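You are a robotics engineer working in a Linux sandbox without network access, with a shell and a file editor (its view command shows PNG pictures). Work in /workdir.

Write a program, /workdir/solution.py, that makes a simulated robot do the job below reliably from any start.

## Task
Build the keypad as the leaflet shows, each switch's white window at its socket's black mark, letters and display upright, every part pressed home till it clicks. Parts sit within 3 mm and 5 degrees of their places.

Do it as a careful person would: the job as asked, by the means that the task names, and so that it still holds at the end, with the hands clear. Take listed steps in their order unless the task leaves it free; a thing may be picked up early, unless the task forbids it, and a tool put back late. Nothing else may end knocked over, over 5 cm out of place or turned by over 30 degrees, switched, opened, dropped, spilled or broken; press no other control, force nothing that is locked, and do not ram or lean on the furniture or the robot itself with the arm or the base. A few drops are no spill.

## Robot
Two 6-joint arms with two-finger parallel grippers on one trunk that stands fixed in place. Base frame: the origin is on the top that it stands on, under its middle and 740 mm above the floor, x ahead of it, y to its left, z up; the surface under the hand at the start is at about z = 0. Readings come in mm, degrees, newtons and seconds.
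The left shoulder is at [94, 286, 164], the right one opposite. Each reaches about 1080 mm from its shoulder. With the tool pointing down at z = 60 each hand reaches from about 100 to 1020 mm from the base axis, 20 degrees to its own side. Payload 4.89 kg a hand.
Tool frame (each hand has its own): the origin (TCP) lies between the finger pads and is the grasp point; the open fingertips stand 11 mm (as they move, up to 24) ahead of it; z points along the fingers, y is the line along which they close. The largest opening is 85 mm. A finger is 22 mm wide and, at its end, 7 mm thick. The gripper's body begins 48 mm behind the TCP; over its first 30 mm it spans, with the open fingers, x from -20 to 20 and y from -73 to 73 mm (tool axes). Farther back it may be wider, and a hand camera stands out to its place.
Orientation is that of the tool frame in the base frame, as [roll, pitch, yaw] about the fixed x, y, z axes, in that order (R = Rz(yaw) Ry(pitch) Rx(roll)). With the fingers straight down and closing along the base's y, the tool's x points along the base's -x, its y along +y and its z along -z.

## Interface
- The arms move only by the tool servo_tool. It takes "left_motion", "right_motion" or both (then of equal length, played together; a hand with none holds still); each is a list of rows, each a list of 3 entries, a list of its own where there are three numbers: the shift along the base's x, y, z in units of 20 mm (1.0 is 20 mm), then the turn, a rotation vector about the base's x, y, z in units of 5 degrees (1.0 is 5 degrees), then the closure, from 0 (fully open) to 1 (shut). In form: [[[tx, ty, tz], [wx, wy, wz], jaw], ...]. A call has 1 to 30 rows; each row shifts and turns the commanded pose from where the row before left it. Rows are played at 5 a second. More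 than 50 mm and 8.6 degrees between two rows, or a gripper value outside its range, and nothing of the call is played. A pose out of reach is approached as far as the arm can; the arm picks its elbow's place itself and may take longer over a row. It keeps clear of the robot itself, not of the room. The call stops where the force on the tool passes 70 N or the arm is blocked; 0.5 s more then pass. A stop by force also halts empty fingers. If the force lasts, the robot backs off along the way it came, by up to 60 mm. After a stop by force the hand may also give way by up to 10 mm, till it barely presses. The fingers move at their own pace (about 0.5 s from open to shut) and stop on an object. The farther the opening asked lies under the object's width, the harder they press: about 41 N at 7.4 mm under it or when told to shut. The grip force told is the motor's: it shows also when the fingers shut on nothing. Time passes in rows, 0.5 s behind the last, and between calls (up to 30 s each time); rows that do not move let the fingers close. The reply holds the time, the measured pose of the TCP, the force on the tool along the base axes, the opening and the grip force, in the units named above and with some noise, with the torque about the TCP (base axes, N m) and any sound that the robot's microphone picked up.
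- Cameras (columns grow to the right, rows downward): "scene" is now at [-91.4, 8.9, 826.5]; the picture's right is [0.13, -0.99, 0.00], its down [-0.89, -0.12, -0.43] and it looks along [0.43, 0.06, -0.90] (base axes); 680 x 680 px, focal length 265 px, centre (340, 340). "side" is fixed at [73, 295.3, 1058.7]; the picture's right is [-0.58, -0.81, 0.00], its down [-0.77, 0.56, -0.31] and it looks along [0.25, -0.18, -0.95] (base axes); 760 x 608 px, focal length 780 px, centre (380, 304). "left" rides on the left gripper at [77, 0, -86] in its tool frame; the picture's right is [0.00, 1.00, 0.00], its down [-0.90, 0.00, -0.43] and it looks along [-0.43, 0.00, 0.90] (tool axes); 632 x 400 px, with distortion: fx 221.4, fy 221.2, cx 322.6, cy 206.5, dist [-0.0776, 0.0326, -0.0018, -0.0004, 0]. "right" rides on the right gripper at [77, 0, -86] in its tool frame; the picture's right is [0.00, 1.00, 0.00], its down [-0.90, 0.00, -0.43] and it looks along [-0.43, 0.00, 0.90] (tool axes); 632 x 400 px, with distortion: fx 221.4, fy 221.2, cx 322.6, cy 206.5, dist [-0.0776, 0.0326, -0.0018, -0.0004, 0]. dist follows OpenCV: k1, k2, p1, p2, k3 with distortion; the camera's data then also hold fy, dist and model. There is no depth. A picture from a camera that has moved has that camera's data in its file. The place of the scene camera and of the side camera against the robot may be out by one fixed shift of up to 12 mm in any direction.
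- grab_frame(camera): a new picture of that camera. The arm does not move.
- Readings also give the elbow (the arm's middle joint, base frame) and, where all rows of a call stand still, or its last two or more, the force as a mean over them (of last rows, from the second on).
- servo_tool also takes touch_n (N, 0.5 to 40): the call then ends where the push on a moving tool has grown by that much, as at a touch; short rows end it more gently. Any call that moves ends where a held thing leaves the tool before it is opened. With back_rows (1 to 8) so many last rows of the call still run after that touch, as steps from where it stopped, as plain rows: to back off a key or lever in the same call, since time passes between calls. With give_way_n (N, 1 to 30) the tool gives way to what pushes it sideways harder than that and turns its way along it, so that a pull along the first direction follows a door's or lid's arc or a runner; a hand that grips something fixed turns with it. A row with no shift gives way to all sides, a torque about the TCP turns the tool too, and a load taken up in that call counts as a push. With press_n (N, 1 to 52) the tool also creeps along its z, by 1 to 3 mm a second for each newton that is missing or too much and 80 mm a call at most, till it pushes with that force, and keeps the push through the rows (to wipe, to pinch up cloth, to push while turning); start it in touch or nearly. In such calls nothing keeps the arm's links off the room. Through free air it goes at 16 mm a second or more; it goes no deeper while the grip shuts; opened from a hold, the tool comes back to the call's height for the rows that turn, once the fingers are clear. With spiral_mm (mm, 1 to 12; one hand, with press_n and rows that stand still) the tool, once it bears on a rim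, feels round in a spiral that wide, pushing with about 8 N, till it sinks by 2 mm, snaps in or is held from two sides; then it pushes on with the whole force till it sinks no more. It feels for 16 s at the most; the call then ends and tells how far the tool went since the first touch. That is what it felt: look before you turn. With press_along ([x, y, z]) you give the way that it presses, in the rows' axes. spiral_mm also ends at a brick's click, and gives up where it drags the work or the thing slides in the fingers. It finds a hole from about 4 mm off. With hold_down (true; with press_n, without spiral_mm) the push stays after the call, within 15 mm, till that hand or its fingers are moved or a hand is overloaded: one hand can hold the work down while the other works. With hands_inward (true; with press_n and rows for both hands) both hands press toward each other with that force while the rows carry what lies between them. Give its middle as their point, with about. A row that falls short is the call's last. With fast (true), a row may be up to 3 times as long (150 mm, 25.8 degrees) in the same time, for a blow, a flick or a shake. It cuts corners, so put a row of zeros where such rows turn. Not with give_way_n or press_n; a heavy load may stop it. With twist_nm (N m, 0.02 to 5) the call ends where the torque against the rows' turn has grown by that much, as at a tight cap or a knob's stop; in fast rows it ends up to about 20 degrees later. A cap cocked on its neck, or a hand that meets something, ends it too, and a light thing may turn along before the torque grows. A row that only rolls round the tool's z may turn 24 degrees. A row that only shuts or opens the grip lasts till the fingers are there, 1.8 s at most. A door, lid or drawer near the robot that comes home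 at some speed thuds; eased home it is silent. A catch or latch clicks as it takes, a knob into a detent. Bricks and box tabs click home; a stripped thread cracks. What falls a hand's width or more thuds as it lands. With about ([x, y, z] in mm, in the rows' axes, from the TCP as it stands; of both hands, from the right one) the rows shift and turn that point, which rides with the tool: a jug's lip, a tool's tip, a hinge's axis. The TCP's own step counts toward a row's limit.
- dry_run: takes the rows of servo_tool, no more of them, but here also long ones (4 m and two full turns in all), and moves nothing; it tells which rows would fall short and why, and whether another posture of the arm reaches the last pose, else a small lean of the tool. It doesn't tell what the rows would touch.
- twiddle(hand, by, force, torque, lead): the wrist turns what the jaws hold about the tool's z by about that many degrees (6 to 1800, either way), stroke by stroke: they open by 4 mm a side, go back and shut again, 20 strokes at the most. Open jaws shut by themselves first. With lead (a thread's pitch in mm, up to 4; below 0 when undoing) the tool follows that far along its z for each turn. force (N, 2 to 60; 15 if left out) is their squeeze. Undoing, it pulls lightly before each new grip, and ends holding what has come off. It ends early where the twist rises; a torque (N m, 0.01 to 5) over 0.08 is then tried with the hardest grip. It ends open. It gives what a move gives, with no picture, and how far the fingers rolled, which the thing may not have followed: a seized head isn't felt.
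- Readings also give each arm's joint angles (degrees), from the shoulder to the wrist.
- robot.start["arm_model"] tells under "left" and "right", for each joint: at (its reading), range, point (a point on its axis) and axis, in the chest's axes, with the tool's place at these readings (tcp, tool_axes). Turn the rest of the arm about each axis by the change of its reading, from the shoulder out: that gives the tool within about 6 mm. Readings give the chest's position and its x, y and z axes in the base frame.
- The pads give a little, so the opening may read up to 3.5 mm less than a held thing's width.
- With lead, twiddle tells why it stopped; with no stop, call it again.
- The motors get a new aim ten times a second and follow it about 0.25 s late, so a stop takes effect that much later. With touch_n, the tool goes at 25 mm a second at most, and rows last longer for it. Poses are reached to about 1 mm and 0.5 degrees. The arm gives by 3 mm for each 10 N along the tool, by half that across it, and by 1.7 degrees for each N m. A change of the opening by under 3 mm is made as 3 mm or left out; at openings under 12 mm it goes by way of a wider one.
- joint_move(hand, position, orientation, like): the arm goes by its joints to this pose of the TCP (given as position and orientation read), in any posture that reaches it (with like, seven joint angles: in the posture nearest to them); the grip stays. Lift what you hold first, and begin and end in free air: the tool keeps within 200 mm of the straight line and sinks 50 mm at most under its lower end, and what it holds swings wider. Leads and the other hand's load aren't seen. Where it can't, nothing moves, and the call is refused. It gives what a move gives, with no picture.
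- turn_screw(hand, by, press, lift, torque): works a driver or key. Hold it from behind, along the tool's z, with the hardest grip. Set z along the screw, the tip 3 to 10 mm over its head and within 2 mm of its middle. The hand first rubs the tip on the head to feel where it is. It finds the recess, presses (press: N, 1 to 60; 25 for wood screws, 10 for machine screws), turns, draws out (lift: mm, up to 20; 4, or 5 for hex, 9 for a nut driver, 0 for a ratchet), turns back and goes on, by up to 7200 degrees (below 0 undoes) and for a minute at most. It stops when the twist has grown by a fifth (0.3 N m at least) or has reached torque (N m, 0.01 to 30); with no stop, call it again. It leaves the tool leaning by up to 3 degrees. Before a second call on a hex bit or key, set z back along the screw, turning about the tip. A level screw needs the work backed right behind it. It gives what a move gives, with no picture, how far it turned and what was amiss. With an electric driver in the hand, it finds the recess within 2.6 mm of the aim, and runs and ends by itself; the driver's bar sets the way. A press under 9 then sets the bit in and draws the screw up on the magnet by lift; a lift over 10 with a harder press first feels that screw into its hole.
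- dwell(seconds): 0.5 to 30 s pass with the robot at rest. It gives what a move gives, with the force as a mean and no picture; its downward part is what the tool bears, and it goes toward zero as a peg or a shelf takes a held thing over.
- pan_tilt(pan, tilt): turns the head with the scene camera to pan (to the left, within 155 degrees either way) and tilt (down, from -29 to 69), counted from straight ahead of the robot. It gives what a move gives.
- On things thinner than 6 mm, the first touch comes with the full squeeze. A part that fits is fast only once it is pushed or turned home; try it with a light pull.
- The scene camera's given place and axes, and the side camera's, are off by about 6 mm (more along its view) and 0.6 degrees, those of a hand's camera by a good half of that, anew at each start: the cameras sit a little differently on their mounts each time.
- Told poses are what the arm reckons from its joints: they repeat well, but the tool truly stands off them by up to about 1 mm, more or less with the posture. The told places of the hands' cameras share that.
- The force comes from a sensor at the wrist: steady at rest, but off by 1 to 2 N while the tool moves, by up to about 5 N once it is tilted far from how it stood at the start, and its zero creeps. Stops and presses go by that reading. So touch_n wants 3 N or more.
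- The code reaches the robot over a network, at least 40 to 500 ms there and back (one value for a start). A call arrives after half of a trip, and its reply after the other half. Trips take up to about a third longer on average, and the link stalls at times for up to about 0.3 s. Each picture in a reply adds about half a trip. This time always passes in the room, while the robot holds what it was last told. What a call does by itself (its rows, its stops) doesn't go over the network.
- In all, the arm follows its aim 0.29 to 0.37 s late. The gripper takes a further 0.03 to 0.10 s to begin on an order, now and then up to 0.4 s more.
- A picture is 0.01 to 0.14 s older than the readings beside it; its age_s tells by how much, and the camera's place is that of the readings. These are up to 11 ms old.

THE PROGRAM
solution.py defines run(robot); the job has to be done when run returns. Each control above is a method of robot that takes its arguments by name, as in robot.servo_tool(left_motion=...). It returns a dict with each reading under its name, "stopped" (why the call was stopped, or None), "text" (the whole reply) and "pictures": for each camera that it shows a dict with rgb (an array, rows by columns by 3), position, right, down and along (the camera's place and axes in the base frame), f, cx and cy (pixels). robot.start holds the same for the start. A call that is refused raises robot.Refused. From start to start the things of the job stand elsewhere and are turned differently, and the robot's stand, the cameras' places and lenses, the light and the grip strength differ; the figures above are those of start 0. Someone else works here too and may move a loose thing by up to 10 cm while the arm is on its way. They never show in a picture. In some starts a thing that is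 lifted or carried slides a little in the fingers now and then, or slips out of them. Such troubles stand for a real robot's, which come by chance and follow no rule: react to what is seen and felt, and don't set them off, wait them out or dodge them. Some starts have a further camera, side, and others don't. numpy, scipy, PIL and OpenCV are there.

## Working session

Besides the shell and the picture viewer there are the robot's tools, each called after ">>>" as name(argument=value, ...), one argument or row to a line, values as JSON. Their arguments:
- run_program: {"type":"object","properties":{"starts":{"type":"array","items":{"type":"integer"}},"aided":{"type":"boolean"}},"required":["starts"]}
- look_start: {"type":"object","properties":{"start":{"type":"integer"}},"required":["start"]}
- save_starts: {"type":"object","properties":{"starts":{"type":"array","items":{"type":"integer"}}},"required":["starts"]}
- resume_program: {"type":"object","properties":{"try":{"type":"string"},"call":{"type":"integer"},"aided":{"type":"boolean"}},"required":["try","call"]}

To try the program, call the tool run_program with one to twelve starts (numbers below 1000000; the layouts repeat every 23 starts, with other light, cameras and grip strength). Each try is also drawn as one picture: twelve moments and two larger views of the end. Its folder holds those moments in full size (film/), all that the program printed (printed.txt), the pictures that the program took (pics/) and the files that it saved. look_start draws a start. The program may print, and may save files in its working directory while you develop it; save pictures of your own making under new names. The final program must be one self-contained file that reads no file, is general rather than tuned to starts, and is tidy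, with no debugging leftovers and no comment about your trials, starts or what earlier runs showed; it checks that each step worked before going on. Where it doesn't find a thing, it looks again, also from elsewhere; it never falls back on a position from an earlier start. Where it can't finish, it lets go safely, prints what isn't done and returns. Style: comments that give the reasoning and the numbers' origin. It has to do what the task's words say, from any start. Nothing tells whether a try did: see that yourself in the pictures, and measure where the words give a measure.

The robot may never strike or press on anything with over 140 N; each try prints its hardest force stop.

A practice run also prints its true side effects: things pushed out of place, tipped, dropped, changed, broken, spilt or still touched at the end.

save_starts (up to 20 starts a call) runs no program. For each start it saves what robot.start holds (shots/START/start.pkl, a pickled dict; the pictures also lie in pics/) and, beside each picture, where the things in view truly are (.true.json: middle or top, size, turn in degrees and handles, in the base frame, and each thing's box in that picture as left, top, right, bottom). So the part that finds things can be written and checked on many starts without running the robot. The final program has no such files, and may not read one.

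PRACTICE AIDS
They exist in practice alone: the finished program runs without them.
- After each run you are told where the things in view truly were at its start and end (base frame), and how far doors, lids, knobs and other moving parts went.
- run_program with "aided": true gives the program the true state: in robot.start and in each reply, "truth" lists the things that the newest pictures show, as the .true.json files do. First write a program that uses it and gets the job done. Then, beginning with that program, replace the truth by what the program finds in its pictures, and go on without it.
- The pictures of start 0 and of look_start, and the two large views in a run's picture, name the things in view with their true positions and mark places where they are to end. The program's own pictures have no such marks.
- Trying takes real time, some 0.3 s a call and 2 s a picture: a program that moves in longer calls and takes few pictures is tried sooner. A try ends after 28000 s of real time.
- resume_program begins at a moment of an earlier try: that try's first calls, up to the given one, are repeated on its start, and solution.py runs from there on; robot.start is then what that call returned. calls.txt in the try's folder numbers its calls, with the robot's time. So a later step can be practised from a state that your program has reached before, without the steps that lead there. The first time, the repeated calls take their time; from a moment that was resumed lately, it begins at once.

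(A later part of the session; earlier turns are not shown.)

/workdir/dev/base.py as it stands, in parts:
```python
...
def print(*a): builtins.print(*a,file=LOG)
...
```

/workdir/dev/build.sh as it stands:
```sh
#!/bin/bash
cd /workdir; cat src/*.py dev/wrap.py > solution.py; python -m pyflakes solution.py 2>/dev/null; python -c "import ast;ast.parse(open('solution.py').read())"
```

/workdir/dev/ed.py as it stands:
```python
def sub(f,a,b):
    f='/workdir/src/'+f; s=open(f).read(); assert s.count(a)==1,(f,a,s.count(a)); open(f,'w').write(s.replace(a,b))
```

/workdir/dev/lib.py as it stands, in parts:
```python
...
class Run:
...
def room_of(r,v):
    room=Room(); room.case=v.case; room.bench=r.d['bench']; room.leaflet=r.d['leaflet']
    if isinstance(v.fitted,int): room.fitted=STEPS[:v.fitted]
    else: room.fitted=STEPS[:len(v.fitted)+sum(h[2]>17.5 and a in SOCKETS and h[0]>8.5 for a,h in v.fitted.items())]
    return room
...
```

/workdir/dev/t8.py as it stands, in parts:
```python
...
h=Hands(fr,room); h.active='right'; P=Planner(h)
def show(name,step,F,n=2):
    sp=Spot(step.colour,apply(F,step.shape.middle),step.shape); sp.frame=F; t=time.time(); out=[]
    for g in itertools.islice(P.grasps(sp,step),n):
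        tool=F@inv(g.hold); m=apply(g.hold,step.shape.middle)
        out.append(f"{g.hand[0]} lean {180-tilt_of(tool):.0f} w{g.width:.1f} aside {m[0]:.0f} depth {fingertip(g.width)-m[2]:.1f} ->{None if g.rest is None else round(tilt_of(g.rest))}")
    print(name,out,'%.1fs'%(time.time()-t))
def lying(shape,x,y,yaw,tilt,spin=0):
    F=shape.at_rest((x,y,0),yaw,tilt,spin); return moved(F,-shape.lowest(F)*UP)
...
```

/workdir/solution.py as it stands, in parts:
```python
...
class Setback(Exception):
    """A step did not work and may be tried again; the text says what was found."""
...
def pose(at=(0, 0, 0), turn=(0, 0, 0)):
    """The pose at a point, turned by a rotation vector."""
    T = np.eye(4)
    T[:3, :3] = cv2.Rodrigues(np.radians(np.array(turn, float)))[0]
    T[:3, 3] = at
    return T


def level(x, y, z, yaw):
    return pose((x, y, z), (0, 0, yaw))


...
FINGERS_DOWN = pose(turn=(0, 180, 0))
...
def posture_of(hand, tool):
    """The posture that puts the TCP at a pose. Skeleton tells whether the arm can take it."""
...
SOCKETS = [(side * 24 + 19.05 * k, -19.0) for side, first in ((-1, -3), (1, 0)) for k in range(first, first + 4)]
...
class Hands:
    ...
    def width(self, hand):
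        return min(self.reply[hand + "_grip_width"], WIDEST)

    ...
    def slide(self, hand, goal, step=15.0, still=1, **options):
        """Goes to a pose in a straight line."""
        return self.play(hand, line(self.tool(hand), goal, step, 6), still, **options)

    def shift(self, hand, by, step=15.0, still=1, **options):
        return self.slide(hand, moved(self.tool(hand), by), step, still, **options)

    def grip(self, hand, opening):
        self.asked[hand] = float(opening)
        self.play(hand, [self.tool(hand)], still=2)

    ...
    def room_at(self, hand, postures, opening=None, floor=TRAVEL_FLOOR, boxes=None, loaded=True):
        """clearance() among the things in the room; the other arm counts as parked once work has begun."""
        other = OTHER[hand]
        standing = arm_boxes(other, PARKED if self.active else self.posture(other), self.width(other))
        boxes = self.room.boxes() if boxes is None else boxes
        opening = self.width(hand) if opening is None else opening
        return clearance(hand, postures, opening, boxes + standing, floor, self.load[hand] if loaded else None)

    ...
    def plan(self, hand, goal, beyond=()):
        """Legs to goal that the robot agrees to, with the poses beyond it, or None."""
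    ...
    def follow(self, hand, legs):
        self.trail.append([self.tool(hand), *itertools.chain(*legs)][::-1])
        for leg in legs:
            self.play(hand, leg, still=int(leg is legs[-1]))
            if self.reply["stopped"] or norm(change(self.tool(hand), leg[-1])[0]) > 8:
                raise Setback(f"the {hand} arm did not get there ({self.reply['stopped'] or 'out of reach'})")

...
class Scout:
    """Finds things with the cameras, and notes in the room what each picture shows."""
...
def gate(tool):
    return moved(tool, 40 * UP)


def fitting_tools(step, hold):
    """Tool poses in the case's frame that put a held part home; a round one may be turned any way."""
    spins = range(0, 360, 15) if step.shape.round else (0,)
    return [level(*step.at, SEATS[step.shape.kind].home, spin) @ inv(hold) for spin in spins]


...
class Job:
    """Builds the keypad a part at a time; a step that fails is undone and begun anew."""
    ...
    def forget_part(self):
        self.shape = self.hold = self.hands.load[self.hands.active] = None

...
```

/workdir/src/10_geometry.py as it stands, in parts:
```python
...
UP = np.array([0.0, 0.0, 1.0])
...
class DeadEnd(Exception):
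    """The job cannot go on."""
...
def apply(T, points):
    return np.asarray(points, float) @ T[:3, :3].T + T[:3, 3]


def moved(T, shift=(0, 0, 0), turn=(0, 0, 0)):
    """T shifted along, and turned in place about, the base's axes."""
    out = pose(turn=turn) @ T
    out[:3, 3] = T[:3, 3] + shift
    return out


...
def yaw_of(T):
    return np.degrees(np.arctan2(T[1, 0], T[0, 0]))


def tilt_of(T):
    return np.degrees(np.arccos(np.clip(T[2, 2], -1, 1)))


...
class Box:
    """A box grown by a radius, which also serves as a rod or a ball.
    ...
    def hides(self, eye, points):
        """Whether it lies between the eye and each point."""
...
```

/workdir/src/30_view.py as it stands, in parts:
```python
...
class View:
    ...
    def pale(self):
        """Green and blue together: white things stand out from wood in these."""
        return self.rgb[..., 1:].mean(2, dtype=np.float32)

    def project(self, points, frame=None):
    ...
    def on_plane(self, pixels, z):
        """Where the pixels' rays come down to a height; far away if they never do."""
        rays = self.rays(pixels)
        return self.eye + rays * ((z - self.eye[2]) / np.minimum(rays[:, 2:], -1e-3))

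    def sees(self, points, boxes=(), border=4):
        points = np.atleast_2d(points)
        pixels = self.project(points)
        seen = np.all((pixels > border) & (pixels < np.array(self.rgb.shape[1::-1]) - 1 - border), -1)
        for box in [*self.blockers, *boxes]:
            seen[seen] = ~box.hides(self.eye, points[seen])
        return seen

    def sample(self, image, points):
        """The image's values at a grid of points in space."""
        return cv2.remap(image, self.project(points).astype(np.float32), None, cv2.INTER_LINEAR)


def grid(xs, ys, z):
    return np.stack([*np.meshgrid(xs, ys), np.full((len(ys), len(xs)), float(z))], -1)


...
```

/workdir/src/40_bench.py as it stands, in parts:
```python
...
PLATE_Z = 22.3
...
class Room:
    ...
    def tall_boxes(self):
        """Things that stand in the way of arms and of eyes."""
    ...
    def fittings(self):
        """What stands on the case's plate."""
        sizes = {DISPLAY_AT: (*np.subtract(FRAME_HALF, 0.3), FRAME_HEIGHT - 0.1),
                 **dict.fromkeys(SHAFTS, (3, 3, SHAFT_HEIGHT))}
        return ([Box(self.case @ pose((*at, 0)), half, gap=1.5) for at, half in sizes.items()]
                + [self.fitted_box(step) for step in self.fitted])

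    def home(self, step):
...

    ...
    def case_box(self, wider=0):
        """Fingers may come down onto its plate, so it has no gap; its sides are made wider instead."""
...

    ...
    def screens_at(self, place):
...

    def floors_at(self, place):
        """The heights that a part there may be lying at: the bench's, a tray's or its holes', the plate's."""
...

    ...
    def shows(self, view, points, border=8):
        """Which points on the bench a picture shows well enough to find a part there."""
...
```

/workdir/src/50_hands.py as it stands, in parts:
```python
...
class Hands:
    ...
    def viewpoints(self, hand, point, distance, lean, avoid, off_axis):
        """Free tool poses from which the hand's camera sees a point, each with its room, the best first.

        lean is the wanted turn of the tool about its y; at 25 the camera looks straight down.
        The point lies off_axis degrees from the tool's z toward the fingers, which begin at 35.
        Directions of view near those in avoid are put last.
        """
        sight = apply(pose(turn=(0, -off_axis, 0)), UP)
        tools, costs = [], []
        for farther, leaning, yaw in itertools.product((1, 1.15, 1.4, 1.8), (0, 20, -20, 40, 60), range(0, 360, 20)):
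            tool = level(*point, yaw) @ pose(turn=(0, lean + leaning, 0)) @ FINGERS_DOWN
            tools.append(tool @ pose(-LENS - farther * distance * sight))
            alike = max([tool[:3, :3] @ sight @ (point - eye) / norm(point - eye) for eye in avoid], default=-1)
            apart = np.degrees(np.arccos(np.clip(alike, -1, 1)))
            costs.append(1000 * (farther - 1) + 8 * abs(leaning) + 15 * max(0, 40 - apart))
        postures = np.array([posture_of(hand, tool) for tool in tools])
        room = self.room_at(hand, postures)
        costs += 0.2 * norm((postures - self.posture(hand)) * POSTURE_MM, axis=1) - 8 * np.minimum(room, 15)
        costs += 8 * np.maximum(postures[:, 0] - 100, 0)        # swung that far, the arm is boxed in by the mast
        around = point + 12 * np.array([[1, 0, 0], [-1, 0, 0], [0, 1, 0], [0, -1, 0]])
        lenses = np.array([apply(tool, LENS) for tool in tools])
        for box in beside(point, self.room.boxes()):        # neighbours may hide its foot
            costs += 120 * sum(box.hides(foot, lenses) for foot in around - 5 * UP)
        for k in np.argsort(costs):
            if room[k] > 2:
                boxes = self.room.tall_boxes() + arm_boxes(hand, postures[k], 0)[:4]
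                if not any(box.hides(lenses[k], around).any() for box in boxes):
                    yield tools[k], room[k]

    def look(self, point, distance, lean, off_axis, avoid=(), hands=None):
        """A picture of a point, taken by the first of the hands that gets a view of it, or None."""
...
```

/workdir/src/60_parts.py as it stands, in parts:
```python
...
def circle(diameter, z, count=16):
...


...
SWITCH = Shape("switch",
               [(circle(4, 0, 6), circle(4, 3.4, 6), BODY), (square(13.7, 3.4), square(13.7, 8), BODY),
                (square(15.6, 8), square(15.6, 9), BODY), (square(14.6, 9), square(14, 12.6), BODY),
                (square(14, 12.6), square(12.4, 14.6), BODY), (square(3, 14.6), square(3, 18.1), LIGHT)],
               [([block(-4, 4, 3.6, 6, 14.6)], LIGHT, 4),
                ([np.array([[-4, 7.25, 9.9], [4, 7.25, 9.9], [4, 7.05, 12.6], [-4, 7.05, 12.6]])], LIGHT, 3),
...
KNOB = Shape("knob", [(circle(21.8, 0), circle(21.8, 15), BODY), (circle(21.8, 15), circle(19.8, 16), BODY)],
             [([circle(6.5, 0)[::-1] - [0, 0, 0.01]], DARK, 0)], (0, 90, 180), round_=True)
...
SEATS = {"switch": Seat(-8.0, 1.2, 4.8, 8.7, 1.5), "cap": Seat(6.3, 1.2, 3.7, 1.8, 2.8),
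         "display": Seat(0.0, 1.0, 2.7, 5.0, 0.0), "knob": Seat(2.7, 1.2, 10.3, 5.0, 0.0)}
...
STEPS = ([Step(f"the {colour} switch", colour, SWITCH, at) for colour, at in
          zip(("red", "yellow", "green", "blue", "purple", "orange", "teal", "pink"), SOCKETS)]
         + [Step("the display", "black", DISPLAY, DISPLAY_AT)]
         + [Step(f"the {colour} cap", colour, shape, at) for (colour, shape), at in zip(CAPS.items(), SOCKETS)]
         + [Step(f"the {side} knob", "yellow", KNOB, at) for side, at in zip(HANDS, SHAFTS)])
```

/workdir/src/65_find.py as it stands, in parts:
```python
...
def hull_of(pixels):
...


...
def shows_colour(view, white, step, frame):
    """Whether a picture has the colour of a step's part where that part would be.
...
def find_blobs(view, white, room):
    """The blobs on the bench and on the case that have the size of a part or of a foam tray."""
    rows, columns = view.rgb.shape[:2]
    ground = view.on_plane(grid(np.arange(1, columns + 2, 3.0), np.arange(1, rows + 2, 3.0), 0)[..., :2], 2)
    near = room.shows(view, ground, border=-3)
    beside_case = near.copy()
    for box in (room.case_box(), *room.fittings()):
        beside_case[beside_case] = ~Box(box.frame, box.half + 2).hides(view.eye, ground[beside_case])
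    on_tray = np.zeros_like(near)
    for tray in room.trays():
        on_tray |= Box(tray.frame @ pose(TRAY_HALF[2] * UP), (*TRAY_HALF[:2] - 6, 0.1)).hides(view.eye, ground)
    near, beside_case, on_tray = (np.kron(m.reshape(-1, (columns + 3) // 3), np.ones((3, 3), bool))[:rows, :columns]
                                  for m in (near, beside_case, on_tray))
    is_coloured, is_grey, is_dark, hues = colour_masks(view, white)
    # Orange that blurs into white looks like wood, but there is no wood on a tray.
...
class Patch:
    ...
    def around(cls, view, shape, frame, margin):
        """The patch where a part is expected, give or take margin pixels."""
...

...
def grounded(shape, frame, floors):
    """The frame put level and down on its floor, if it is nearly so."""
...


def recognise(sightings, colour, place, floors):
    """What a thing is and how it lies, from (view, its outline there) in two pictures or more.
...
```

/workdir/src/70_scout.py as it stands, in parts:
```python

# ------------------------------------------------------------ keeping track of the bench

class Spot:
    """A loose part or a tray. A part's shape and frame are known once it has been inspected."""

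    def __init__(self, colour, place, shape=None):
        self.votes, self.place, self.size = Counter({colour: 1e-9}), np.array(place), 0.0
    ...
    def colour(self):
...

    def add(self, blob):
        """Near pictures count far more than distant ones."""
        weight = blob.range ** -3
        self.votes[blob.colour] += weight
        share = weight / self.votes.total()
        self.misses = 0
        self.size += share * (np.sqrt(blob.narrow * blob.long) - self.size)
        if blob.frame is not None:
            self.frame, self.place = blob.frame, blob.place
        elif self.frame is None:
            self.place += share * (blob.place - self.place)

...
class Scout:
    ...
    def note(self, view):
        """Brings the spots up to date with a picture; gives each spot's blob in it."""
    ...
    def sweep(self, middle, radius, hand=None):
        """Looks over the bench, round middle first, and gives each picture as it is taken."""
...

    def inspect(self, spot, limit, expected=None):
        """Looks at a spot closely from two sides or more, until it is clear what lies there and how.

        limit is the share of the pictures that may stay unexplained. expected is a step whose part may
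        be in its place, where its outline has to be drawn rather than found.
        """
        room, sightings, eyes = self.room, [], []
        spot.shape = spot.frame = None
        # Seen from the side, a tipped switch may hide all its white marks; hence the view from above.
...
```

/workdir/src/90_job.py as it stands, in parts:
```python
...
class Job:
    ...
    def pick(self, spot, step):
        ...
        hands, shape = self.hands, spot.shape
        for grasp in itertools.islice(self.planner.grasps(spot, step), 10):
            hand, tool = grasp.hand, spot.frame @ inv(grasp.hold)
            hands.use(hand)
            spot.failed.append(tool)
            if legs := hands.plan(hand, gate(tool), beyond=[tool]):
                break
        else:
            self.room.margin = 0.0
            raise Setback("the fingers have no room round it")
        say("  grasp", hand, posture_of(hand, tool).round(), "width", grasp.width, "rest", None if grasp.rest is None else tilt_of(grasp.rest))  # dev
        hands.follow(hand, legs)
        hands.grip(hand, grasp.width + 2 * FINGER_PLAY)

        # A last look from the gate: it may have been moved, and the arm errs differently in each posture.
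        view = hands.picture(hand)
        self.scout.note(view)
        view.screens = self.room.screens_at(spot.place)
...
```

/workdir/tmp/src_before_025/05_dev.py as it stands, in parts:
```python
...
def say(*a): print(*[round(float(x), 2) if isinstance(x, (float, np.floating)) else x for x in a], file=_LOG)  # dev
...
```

View /workdir/tmp/a.png

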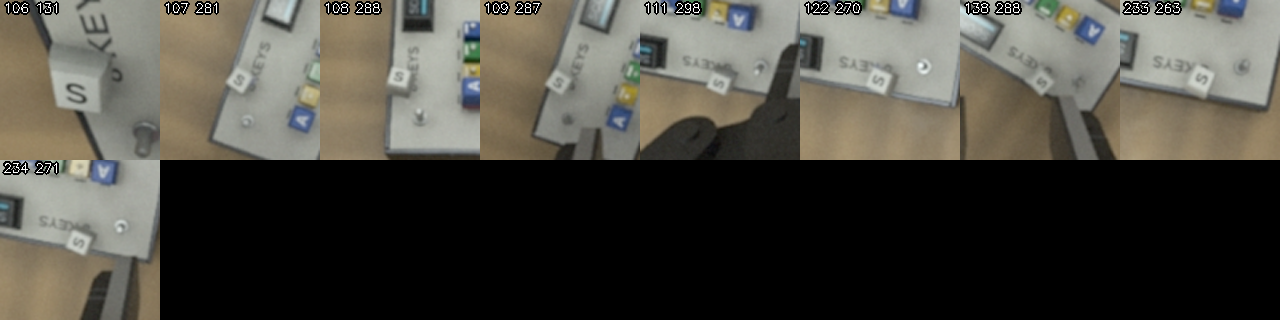

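```bash
cd /workdir/dev; cp -r ../src ../tmp/src_run028; cat exp_drop.py; python - <<'EOF'
from ed import sub
import re
# --- coloured parts at the leaflet's foot
sub('65_find.py','''    ground = view.on_plane(grid(np.arange(1, columns + 2, 3.0), np.arange(1, rows + 2, 3.0), 0)[..., :2], 2)
    near = room.shows(view, ground, border=-3)
    beside_case = near.copy()
''','''    samples = grid(np.arange(1, columns + 2, 3.0), np.arange(1, rows + 2, 3.0), 0)[..., :2]
    ground = view.on_plane(samples, 2)
    beside_case = room.shows(view, ground, border=-3)
    # A part at the leaflet's foot shows against its lower margin, where there is no colour.
    near = beside_case | room.shows(view, view.on_plane(samples, 15), border=-3)
''')
sub('50_hands.py','''                if not any(box.hides(lenses[k], around).any() for box in boxes):
''','''                if not any(box.hides(lenses[k], np.r_[[point], around[box.distance(around) > 3]]).any()
                           for box in boxes):
''')
sub('90_job.py','''            self.room.margin = 0.0
''','''            self.room.margin = max(self.room.margin - 6, -4.0)
''')
s=open('/workdir/src/70_scout.py').read()
a=s.index('    def inspect(self')
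s=s[:a]+'''    def strays(self):
        """Places on and beside the case where something unknown stands, the likeliest first.

        A white or a black part does not stand out there by its colour. But what is flat looks the
        same from all sides, and what stands up does not.
        """
        room = self.room
        places = apply(room.case, grid(np.arange(-165, 166.0), np.arange(-86, 87.0), 0.2))      # 1 mm cells
        outside = room.case_box().distance(places) - 0.2
        places[outside > 0.5] -= PLATE_Z * UP
        views = []
        for x in np.repeat((-70, 70), 4):
            if view := self.hands.look(apply(room.case, (x, 0, 0)), 190, 0, 5, [seen.eye for seen in views[-3:]]):
                self.note(view)
                views.append(view)
        # The display's frame is left in, as the display may be lying across it.
        known = room.fittings()[1:] + [spot.box() for spot in room.spots]
        known = room.tall_boxes() + [Box(box.frame, box.half + 2, box.radius) for box in known]
        photos = []
        for view in views:
            shown = view.sees(places.reshape(-1, 3), known) & (norm(places - view.eye, axis=-1) < 260).ravel()
            shown[(outside > 0.5).ravel()] &= ~room.case_box(wider=2).hides(view.eye, places[outside > 0.5])
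            photo = view.sample(np.log(cv2.GaussianBlur(view.pale(), (0, 0), 0.8) + 20), places)
            photos.append((photo, shown.reshape(photo.shape)))
        total, count = np.zeros((2, *outside.shape))
        for (one, one_shown), (other, other_shown) in itertools.combinations(photos, 2):
            for floor in (outside < 0.5, outside > 0.5):        # glare and shadows change slowly on each
                both = np.float32(one_shown & other_shown & floor)
                slow = cv2.blur((one - other) * both, (21, 21)) / (cv2.blur(both, (21, 21)) + 1e-6)
                total, count = total + both * np.minimum(np.abs(one - other - slow), 0.2), count + both
        differences = cv2.GaussianBlur(total / np.maximum(count, 2), (0, 0), 6)
        self.debug = total / np.maximum(count, 2), differences, places  # dev
        found = []
        while differences.max() > 0.02 and len(found) < 4:
            place = places.reshape(-1, 3)[differences.argmax()]
            say("  stray", place, differences.max() * 100)  # dev
            differences[norm((places - place)[..., :2], axis=-1) < 24] = 0
            found.append(place)
        return found

    def inspect(self, spot, limit, bounds=None):
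        """Looks at a spot closely from two sides or more, until it is clear what lies there and how.

        limit is the share of the pictures that may stay unexplained. bounds are points round a part
        that makes no blob of its own, so that its outline has to be drawn.
        """
        room, sightings, eyes = self.room, [], []
        spot.shape = spot.frame = None
        # Seen from the side, a tipped switch may hide all its white marks; hence the view from above.
        for distance, lean in ((115, -30), (115, -30), (150, 0), (115, -30), (115, -30), (115, -30)):
            view = self.hands.look(spot.place, distance, lean, 8, eyes)
            if view is None:
                continue
            eyes.append(view.eye)
            view.screens = room.screens_at(spot.place)
            if bounds is not None:
                sightings.append((view, hull_of(view.project(bounds))))
            elif blob := self.note(view).get(spot):
                sightings.append((view, blob.hull))
            elif spot not in room.spots:
                return False
            if len(sightings) < 2 or sightings[-1][0] is not view:
                continue
            floors = room.floors_at(spot.place)
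            shape, frame, unexplained, lead = recognise(sightings, spot.colour, spot.place, floors)
            if bounds is not None:      # drawn anew round that answer, the outlines fit better
                say("  first", spot.colour, shape.kind, frame[:3, 3], "yaw", yaw_of(frame), "tilt", tilt_of(frame), "un", unexplained)  # dev
                redrawn = [(seen, hull_of(seen.project(apply(frame, shape.corners)))) for seen, _ in sightings]
                shape, frame, unexplained, lead = recognise(redrawn, spot.colour, spot.place, floors)
            say("  seen", spot.colour, shape.kind, frame[:3, 3], "yaw", yaw_of(frame), "tilt", tilt_of(frame), "un", unexplained, "lead", lead, "size", spot.size)  # dev
            if unexplained > limit:     # it may have been moved between the pictures
                del sightings[0]
                continue
            spot.shape, spot.frame = shape, grounded(shape, frame, floors)
            spot.place = apply(spot.frame, shape.middle)
            room.spots = [other for other in room.spots       # no other part can be that near
                          if other is spot or other.colour == "tray" or norm((other.place - spot.place)[:2]) > 13]
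            if lead > 0.25 or len(sightings) > 3:
                break
        return spot.shape is not None

    def candidates(self, step):
        """The arguments for inspect() wherever a step's part may be, the likeliest first.

        A part by itself leaves under 0.14 unexplained; among others it leaves more.
        """
        room, shape, looks = self.room, step.shape, Counter()

        def known_spots(patience):
            """patience is how often a spot may have been looked at in vain, and still be worth a look."""
            while likely := [spot for spot in room.spots if looks[spot] <= patience and spot.may_be(step, patience)]:
                spot = min(likely, key=lambda s: (not s.is_part_of(step), abs(s.size - BLOB_SIZES[shape.kind])))
                yield spot, 0.22 + 0.1 * patience
                looks[spot] += 1
                if self.last_seen is None and spot not in room.spots:
                    self.last_seen = spot.place

        unpressed = moved(room.home(step), SEATS[shape.kind].rest * UP)
        if self.last_seen is not None and norm((self.last_seen - unpressed[:3, 3])[:2]) < 40:
            own_place = Spot(step.colour, apply(unpressed, shape.middle))
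            view = self.hands.look(own_place.place, 115, -30, 8)
            if view and shows_colour(view, self.white[view.hand], step, unpressed):
                yield own_place, 0.4, apply(unpressed, shape.corners)
            say("  not at home", shows_colour.share)  # dev
        yield from known_spots(0)
        for radius, patience in ((100, 0), (450, 0), (700, 1)):
            for _ in self.sweep(room.case[:3, 3] if self.last_seen is None else self.last_seen, radius):
                yield from known_spots(patience)
            yield from known_spots(patience + 1)
            for place in self.strays() if step.colour in ("white", "black") else ():
                drum = [circle(0.8 * BLOB_SIZES[shape.kind] + 8, z) for z in (0, 2 * shape.middle[2])]
                yield Spot(step.colour, place + shape.middle), 0.4, place + np.concatenate(drum)

    def find(self, step):
        """The spot of the part for a step, freshly inspected."""
        for spot, *how in self.candidates(step):
            if self.inspect(spot, *how) and spot.is_part_of(step):
                self.room.spots += [spot] * (spot not in self.room.spots)
                return spot
        raise DeadEnd(f"{step.name} was not found")
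'''
s=s.replace('''    def add(self, blob):
''','''    def is_part_of(self, step):
        return self.shape is step.shape and (step.shape is KNOB or self.colour == step.colour)

    def may_be(self, step, doubting):
        """doubting: what it was once taken for may have been wrong."""
        has_colour = self.votes[step.colour] > 0.15 * self.votes.total()
        return self.is_part_of(step) or has_colour and (doubting or not self.shape)

    def add(self, blob):
''').replace('''keeping track of the bench

''','''keeping track of the bench

BLOB_SIZES = {"switch": 15.5, "cap": 18.0, "knob": 23.0, "display": 32.0}      # as the hand cameras show them


''')
open('/workdir/src/70_scout.py','w').write(s)
EOF
cat > t19.py <<'EOF'
from t8 import *
r=Run('028_start164'); p=np.array([476,219,8.]); room.__dict__.update(room_of(r,r[88]).__dict__); room.doubt=4
sights=[]
for i in (78,86,88,112,115,119,147):
    v=r[i]; t=time.time(); bl=find_blobs(v,r.d['white'][v.hand],room)
    print(i,round(time.time()-t,2),[(b.colour,b.place.round(),b.is_cut) for b in bl if norm(b.place-p)<25],'others at leaflet',[(b.colour,b.is_cut) for b in bl if norm(b.place-p)>25 and room.tall_boxes()[3].distance(b.place)<20])
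h.active='left'; T=r[88].tool; h.reply=dict(h.reply,left_position=T[:3,3],left_orientation=Rotation.from_matrix(T[:3,:3]).as_euler('xyz',degrees=True))
print('viewpoints',len(list(h.viewpoints('left',p+[0,0,1],115,-30,[],8))))
for m in (8,2,-4):
  room.margin=m
  for yaw in (0,40,90,200):
    F=lying(SWITCH,0,0,yaw,77); F[:2,3]+=p[:2]-apply(F,SWITCH.middle)[:2]; show(f'{m} {yaw}',STEPS[7],F,1)
EOF
python t19.py
```

```text
# experiment: drop parts on purpose, to exercise the recovery
_insert, _fit, _dropped = Job.insert, Job.fit, set()
def _drop_insert(self, step):
    hands, hand = self.hands, self.hands.active
    rng = _KEEP.setdefault('rng', np.random.default_rng(int(abs(self.room.case[0, 3]) * 1000)))
    p = {"switch": 0.25, "cap": 0.5, "display": 1, "knob": 0.6}[step.shape.kind]
    if step.name not in _dropped:
        _dropped.add(step.name)
        if rng.uniform() < p:
            here, there = hands.tool(hand)[:3, 3], self.room.home(step)[:3, 3]
            for _ in range(200):
                s = rng.uniform(0.9, 1.05) if step.shape is SWITCH or rng.uniform() < 0.25 else rng.uniform(0, 0.8)
                at = here + s * (there - here); at[2] = rng.uniform(75, 110)
                lean = rng.uniform(0, 25) if step.shape is SWITCH else rng.uniform(35, 80)
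                tool = level(*at, rng.uniform(0, 360)) @ pose(turn=(0, lean, 0)) @ FINGERS_DOWN
                if hands.room_at(hand, [posture_of(hand, tool)], 40)[0] > 8 and (legs := hands.plan(hand, tool)):
                    hands.follow(hand, legs); say("TESTDROP", step.name, at, lean)
                    hands.grip(hand, hands.width(hand) + 14); hands.grip(hand, 0)
                    raise Setback("test drop")
    _insert(self, step)
def _fit_on(self, step):
    try: _fit(self, step)
    except DeadEnd as e: say("GAVEUP", e)
Job.insert, Job.fit = _drop_insert, _fit_on
78 0.6 [('pink', array([475., 220.,   9.]), np.False_)] others at leaflet []
86 0.5 [('pink', array([476., 220.,   9.]), np.False_)] others at leaflet []
88 0.49 [('pink', array([475., 219.,   9.]), np.False_)] others at leaflet [('white', np.True_)]
112 0.66 [('pink', array([476., 220.,   9.]), np.False_)] others at leaflet [('white', np.True_)]
115 0.65 [('pink', array([475., 220.,   9.]), np.False_)] others at leaflet []
119 0.5 [('pink', array([475., 221.,   9.]), np.False_)] others at leaflet []
147 0.46 [('pink', array([476., 219.,   9.]), np.False_)] others at leaflet []
viewpoints 105
8 0 [] 6.0s
8 40 [] 3.7s
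8 90 [] 3.7s
8 200 [] 4.3s
2 0 ['l lean 0 w15.6 aside -8 depth 0.4 ->77'] 5.6s
2 40 ['l lean 14 w18.2 aside -8 depth 0.4 ->77'] 4.0s
2 90 ['l lean 0 w18.7 aside -8 depth 0.4 ->77'] 4.1s
2 200 ['l lean 27 w15.6 aside -8 depth -3.0 ->0'] 4.0s
-4 0 ['l lean 0 w15.6 aside 0 depth -1.4 ->32'] 3.9s
-4 40 ['l lean 27 w15.6 aside -8 depth -3.0 ->77'] 3.8s
-4 90 ['l lean 0 w18.7 aside -4 depth 4.5 ->77'] 4.0s
-4 200 ['l lean 39 w15.6 aside -0 depth -1.2 ->0'] 3.9s
```

```bash
cd /workdir; cat > dev/exp_stray.py <<'EOF'

# experiment: let the display and the white cap go over the case, to exercise the search for them
_insert, _fit, _dropped = Job.insert, Job.fit, Counter()
del STEPS[11:]
def _drop_insert(self, step):
    hands, hand = self.hands, self.hands.active
    rng = _KEEP.setdefault('rng', np.random.default_rng(int(abs(self.room.case[0, 3]) * 1000)))
    if _dropped[step.name] < {"black": 2, "white": 3}.get(step.colour, 0):
        _dropped[step.name] += 1
        kind = rng.uniform()
        for _ in range(300):
            u, v, z = rng.uniform(-112, 112), rng.uniform(0, 36), 6
            if kind < 0.2: v, z = rng.choice([-1, 1]) * rng.uniform(55, 60), 4
            elif kind < 0.3 and step.colour == "white": u, v, z = SOCKETS[1][0], SOCKETS[1][1], 11
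            elif kind < 0.4: v = rng.uniform(-40, -33); z = 14
            lean = rng.choice([0, rng.uniform(20, 60)]) * (z != 11)
            tool = level(0, 0, 0, rng.uniform(0, 360)) @ pose(turn=(0, lean, 0)) @ FINGERS_DOWN
            if z == 11: tool = self.room.case @ fitting_tools(step, self.hold)[0] @ pose((0, 0, 0)); tool = moved(tool, 4.5 * UP)
            else:
                frame = tool @ self.hold
                tool = moved(tool, apply(self.room.case, (u, v, z + 8 + lean / 6)) - apply(frame, self.shape.middle))
            if (z == 11 or hands.room_at(hand, [posture_of(hand, tool)], hands.width(hand) + 9, 1, loaded=False)[0] > 1) and (legs := hands.plan(hand, gate(tool), [tool])):
                hands.follow(hand, legs); hands.slide(hand, tool, step=4, touch_n=5); say("TESTDROP", step.name, u, v, z, lean)
                hands.grip(hand, hands.width(hand) + 8); self.forget_part(); hands.shift(hand, 40 * UP, step=8)
                raise Setback("test drop")
    _insert(self, step)
def _fit_on(self, step):
    try: _fit(self, step)
    except DeadEnd as e:
        say("GAVEUP", e)
        if "too long" in str(e): raise
_cand = Scout.candidates
def _short(self, step):
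    sweep, n = self.sweep, [0]
    def limited(middle, radius, hand=None):
        return sweep(middle, radius, hand) if radius < 200 or step.colour not in ("black", "white") else itertools.islice(sweep(middle, radius, hand), 6)
    self.sweep = limited
    try: yield from _cand(self, step)
    finally: del self.sweep
Job.insert, Job.fit, Scout.candidates = _drop_insert, _fit_on, _short
EOF
dev/build.sh; cat dev/exp_stray.py >> solution.py; python -c "import ast;ast.parse(open('solution.py').read())"
```

```text
(no output)
```

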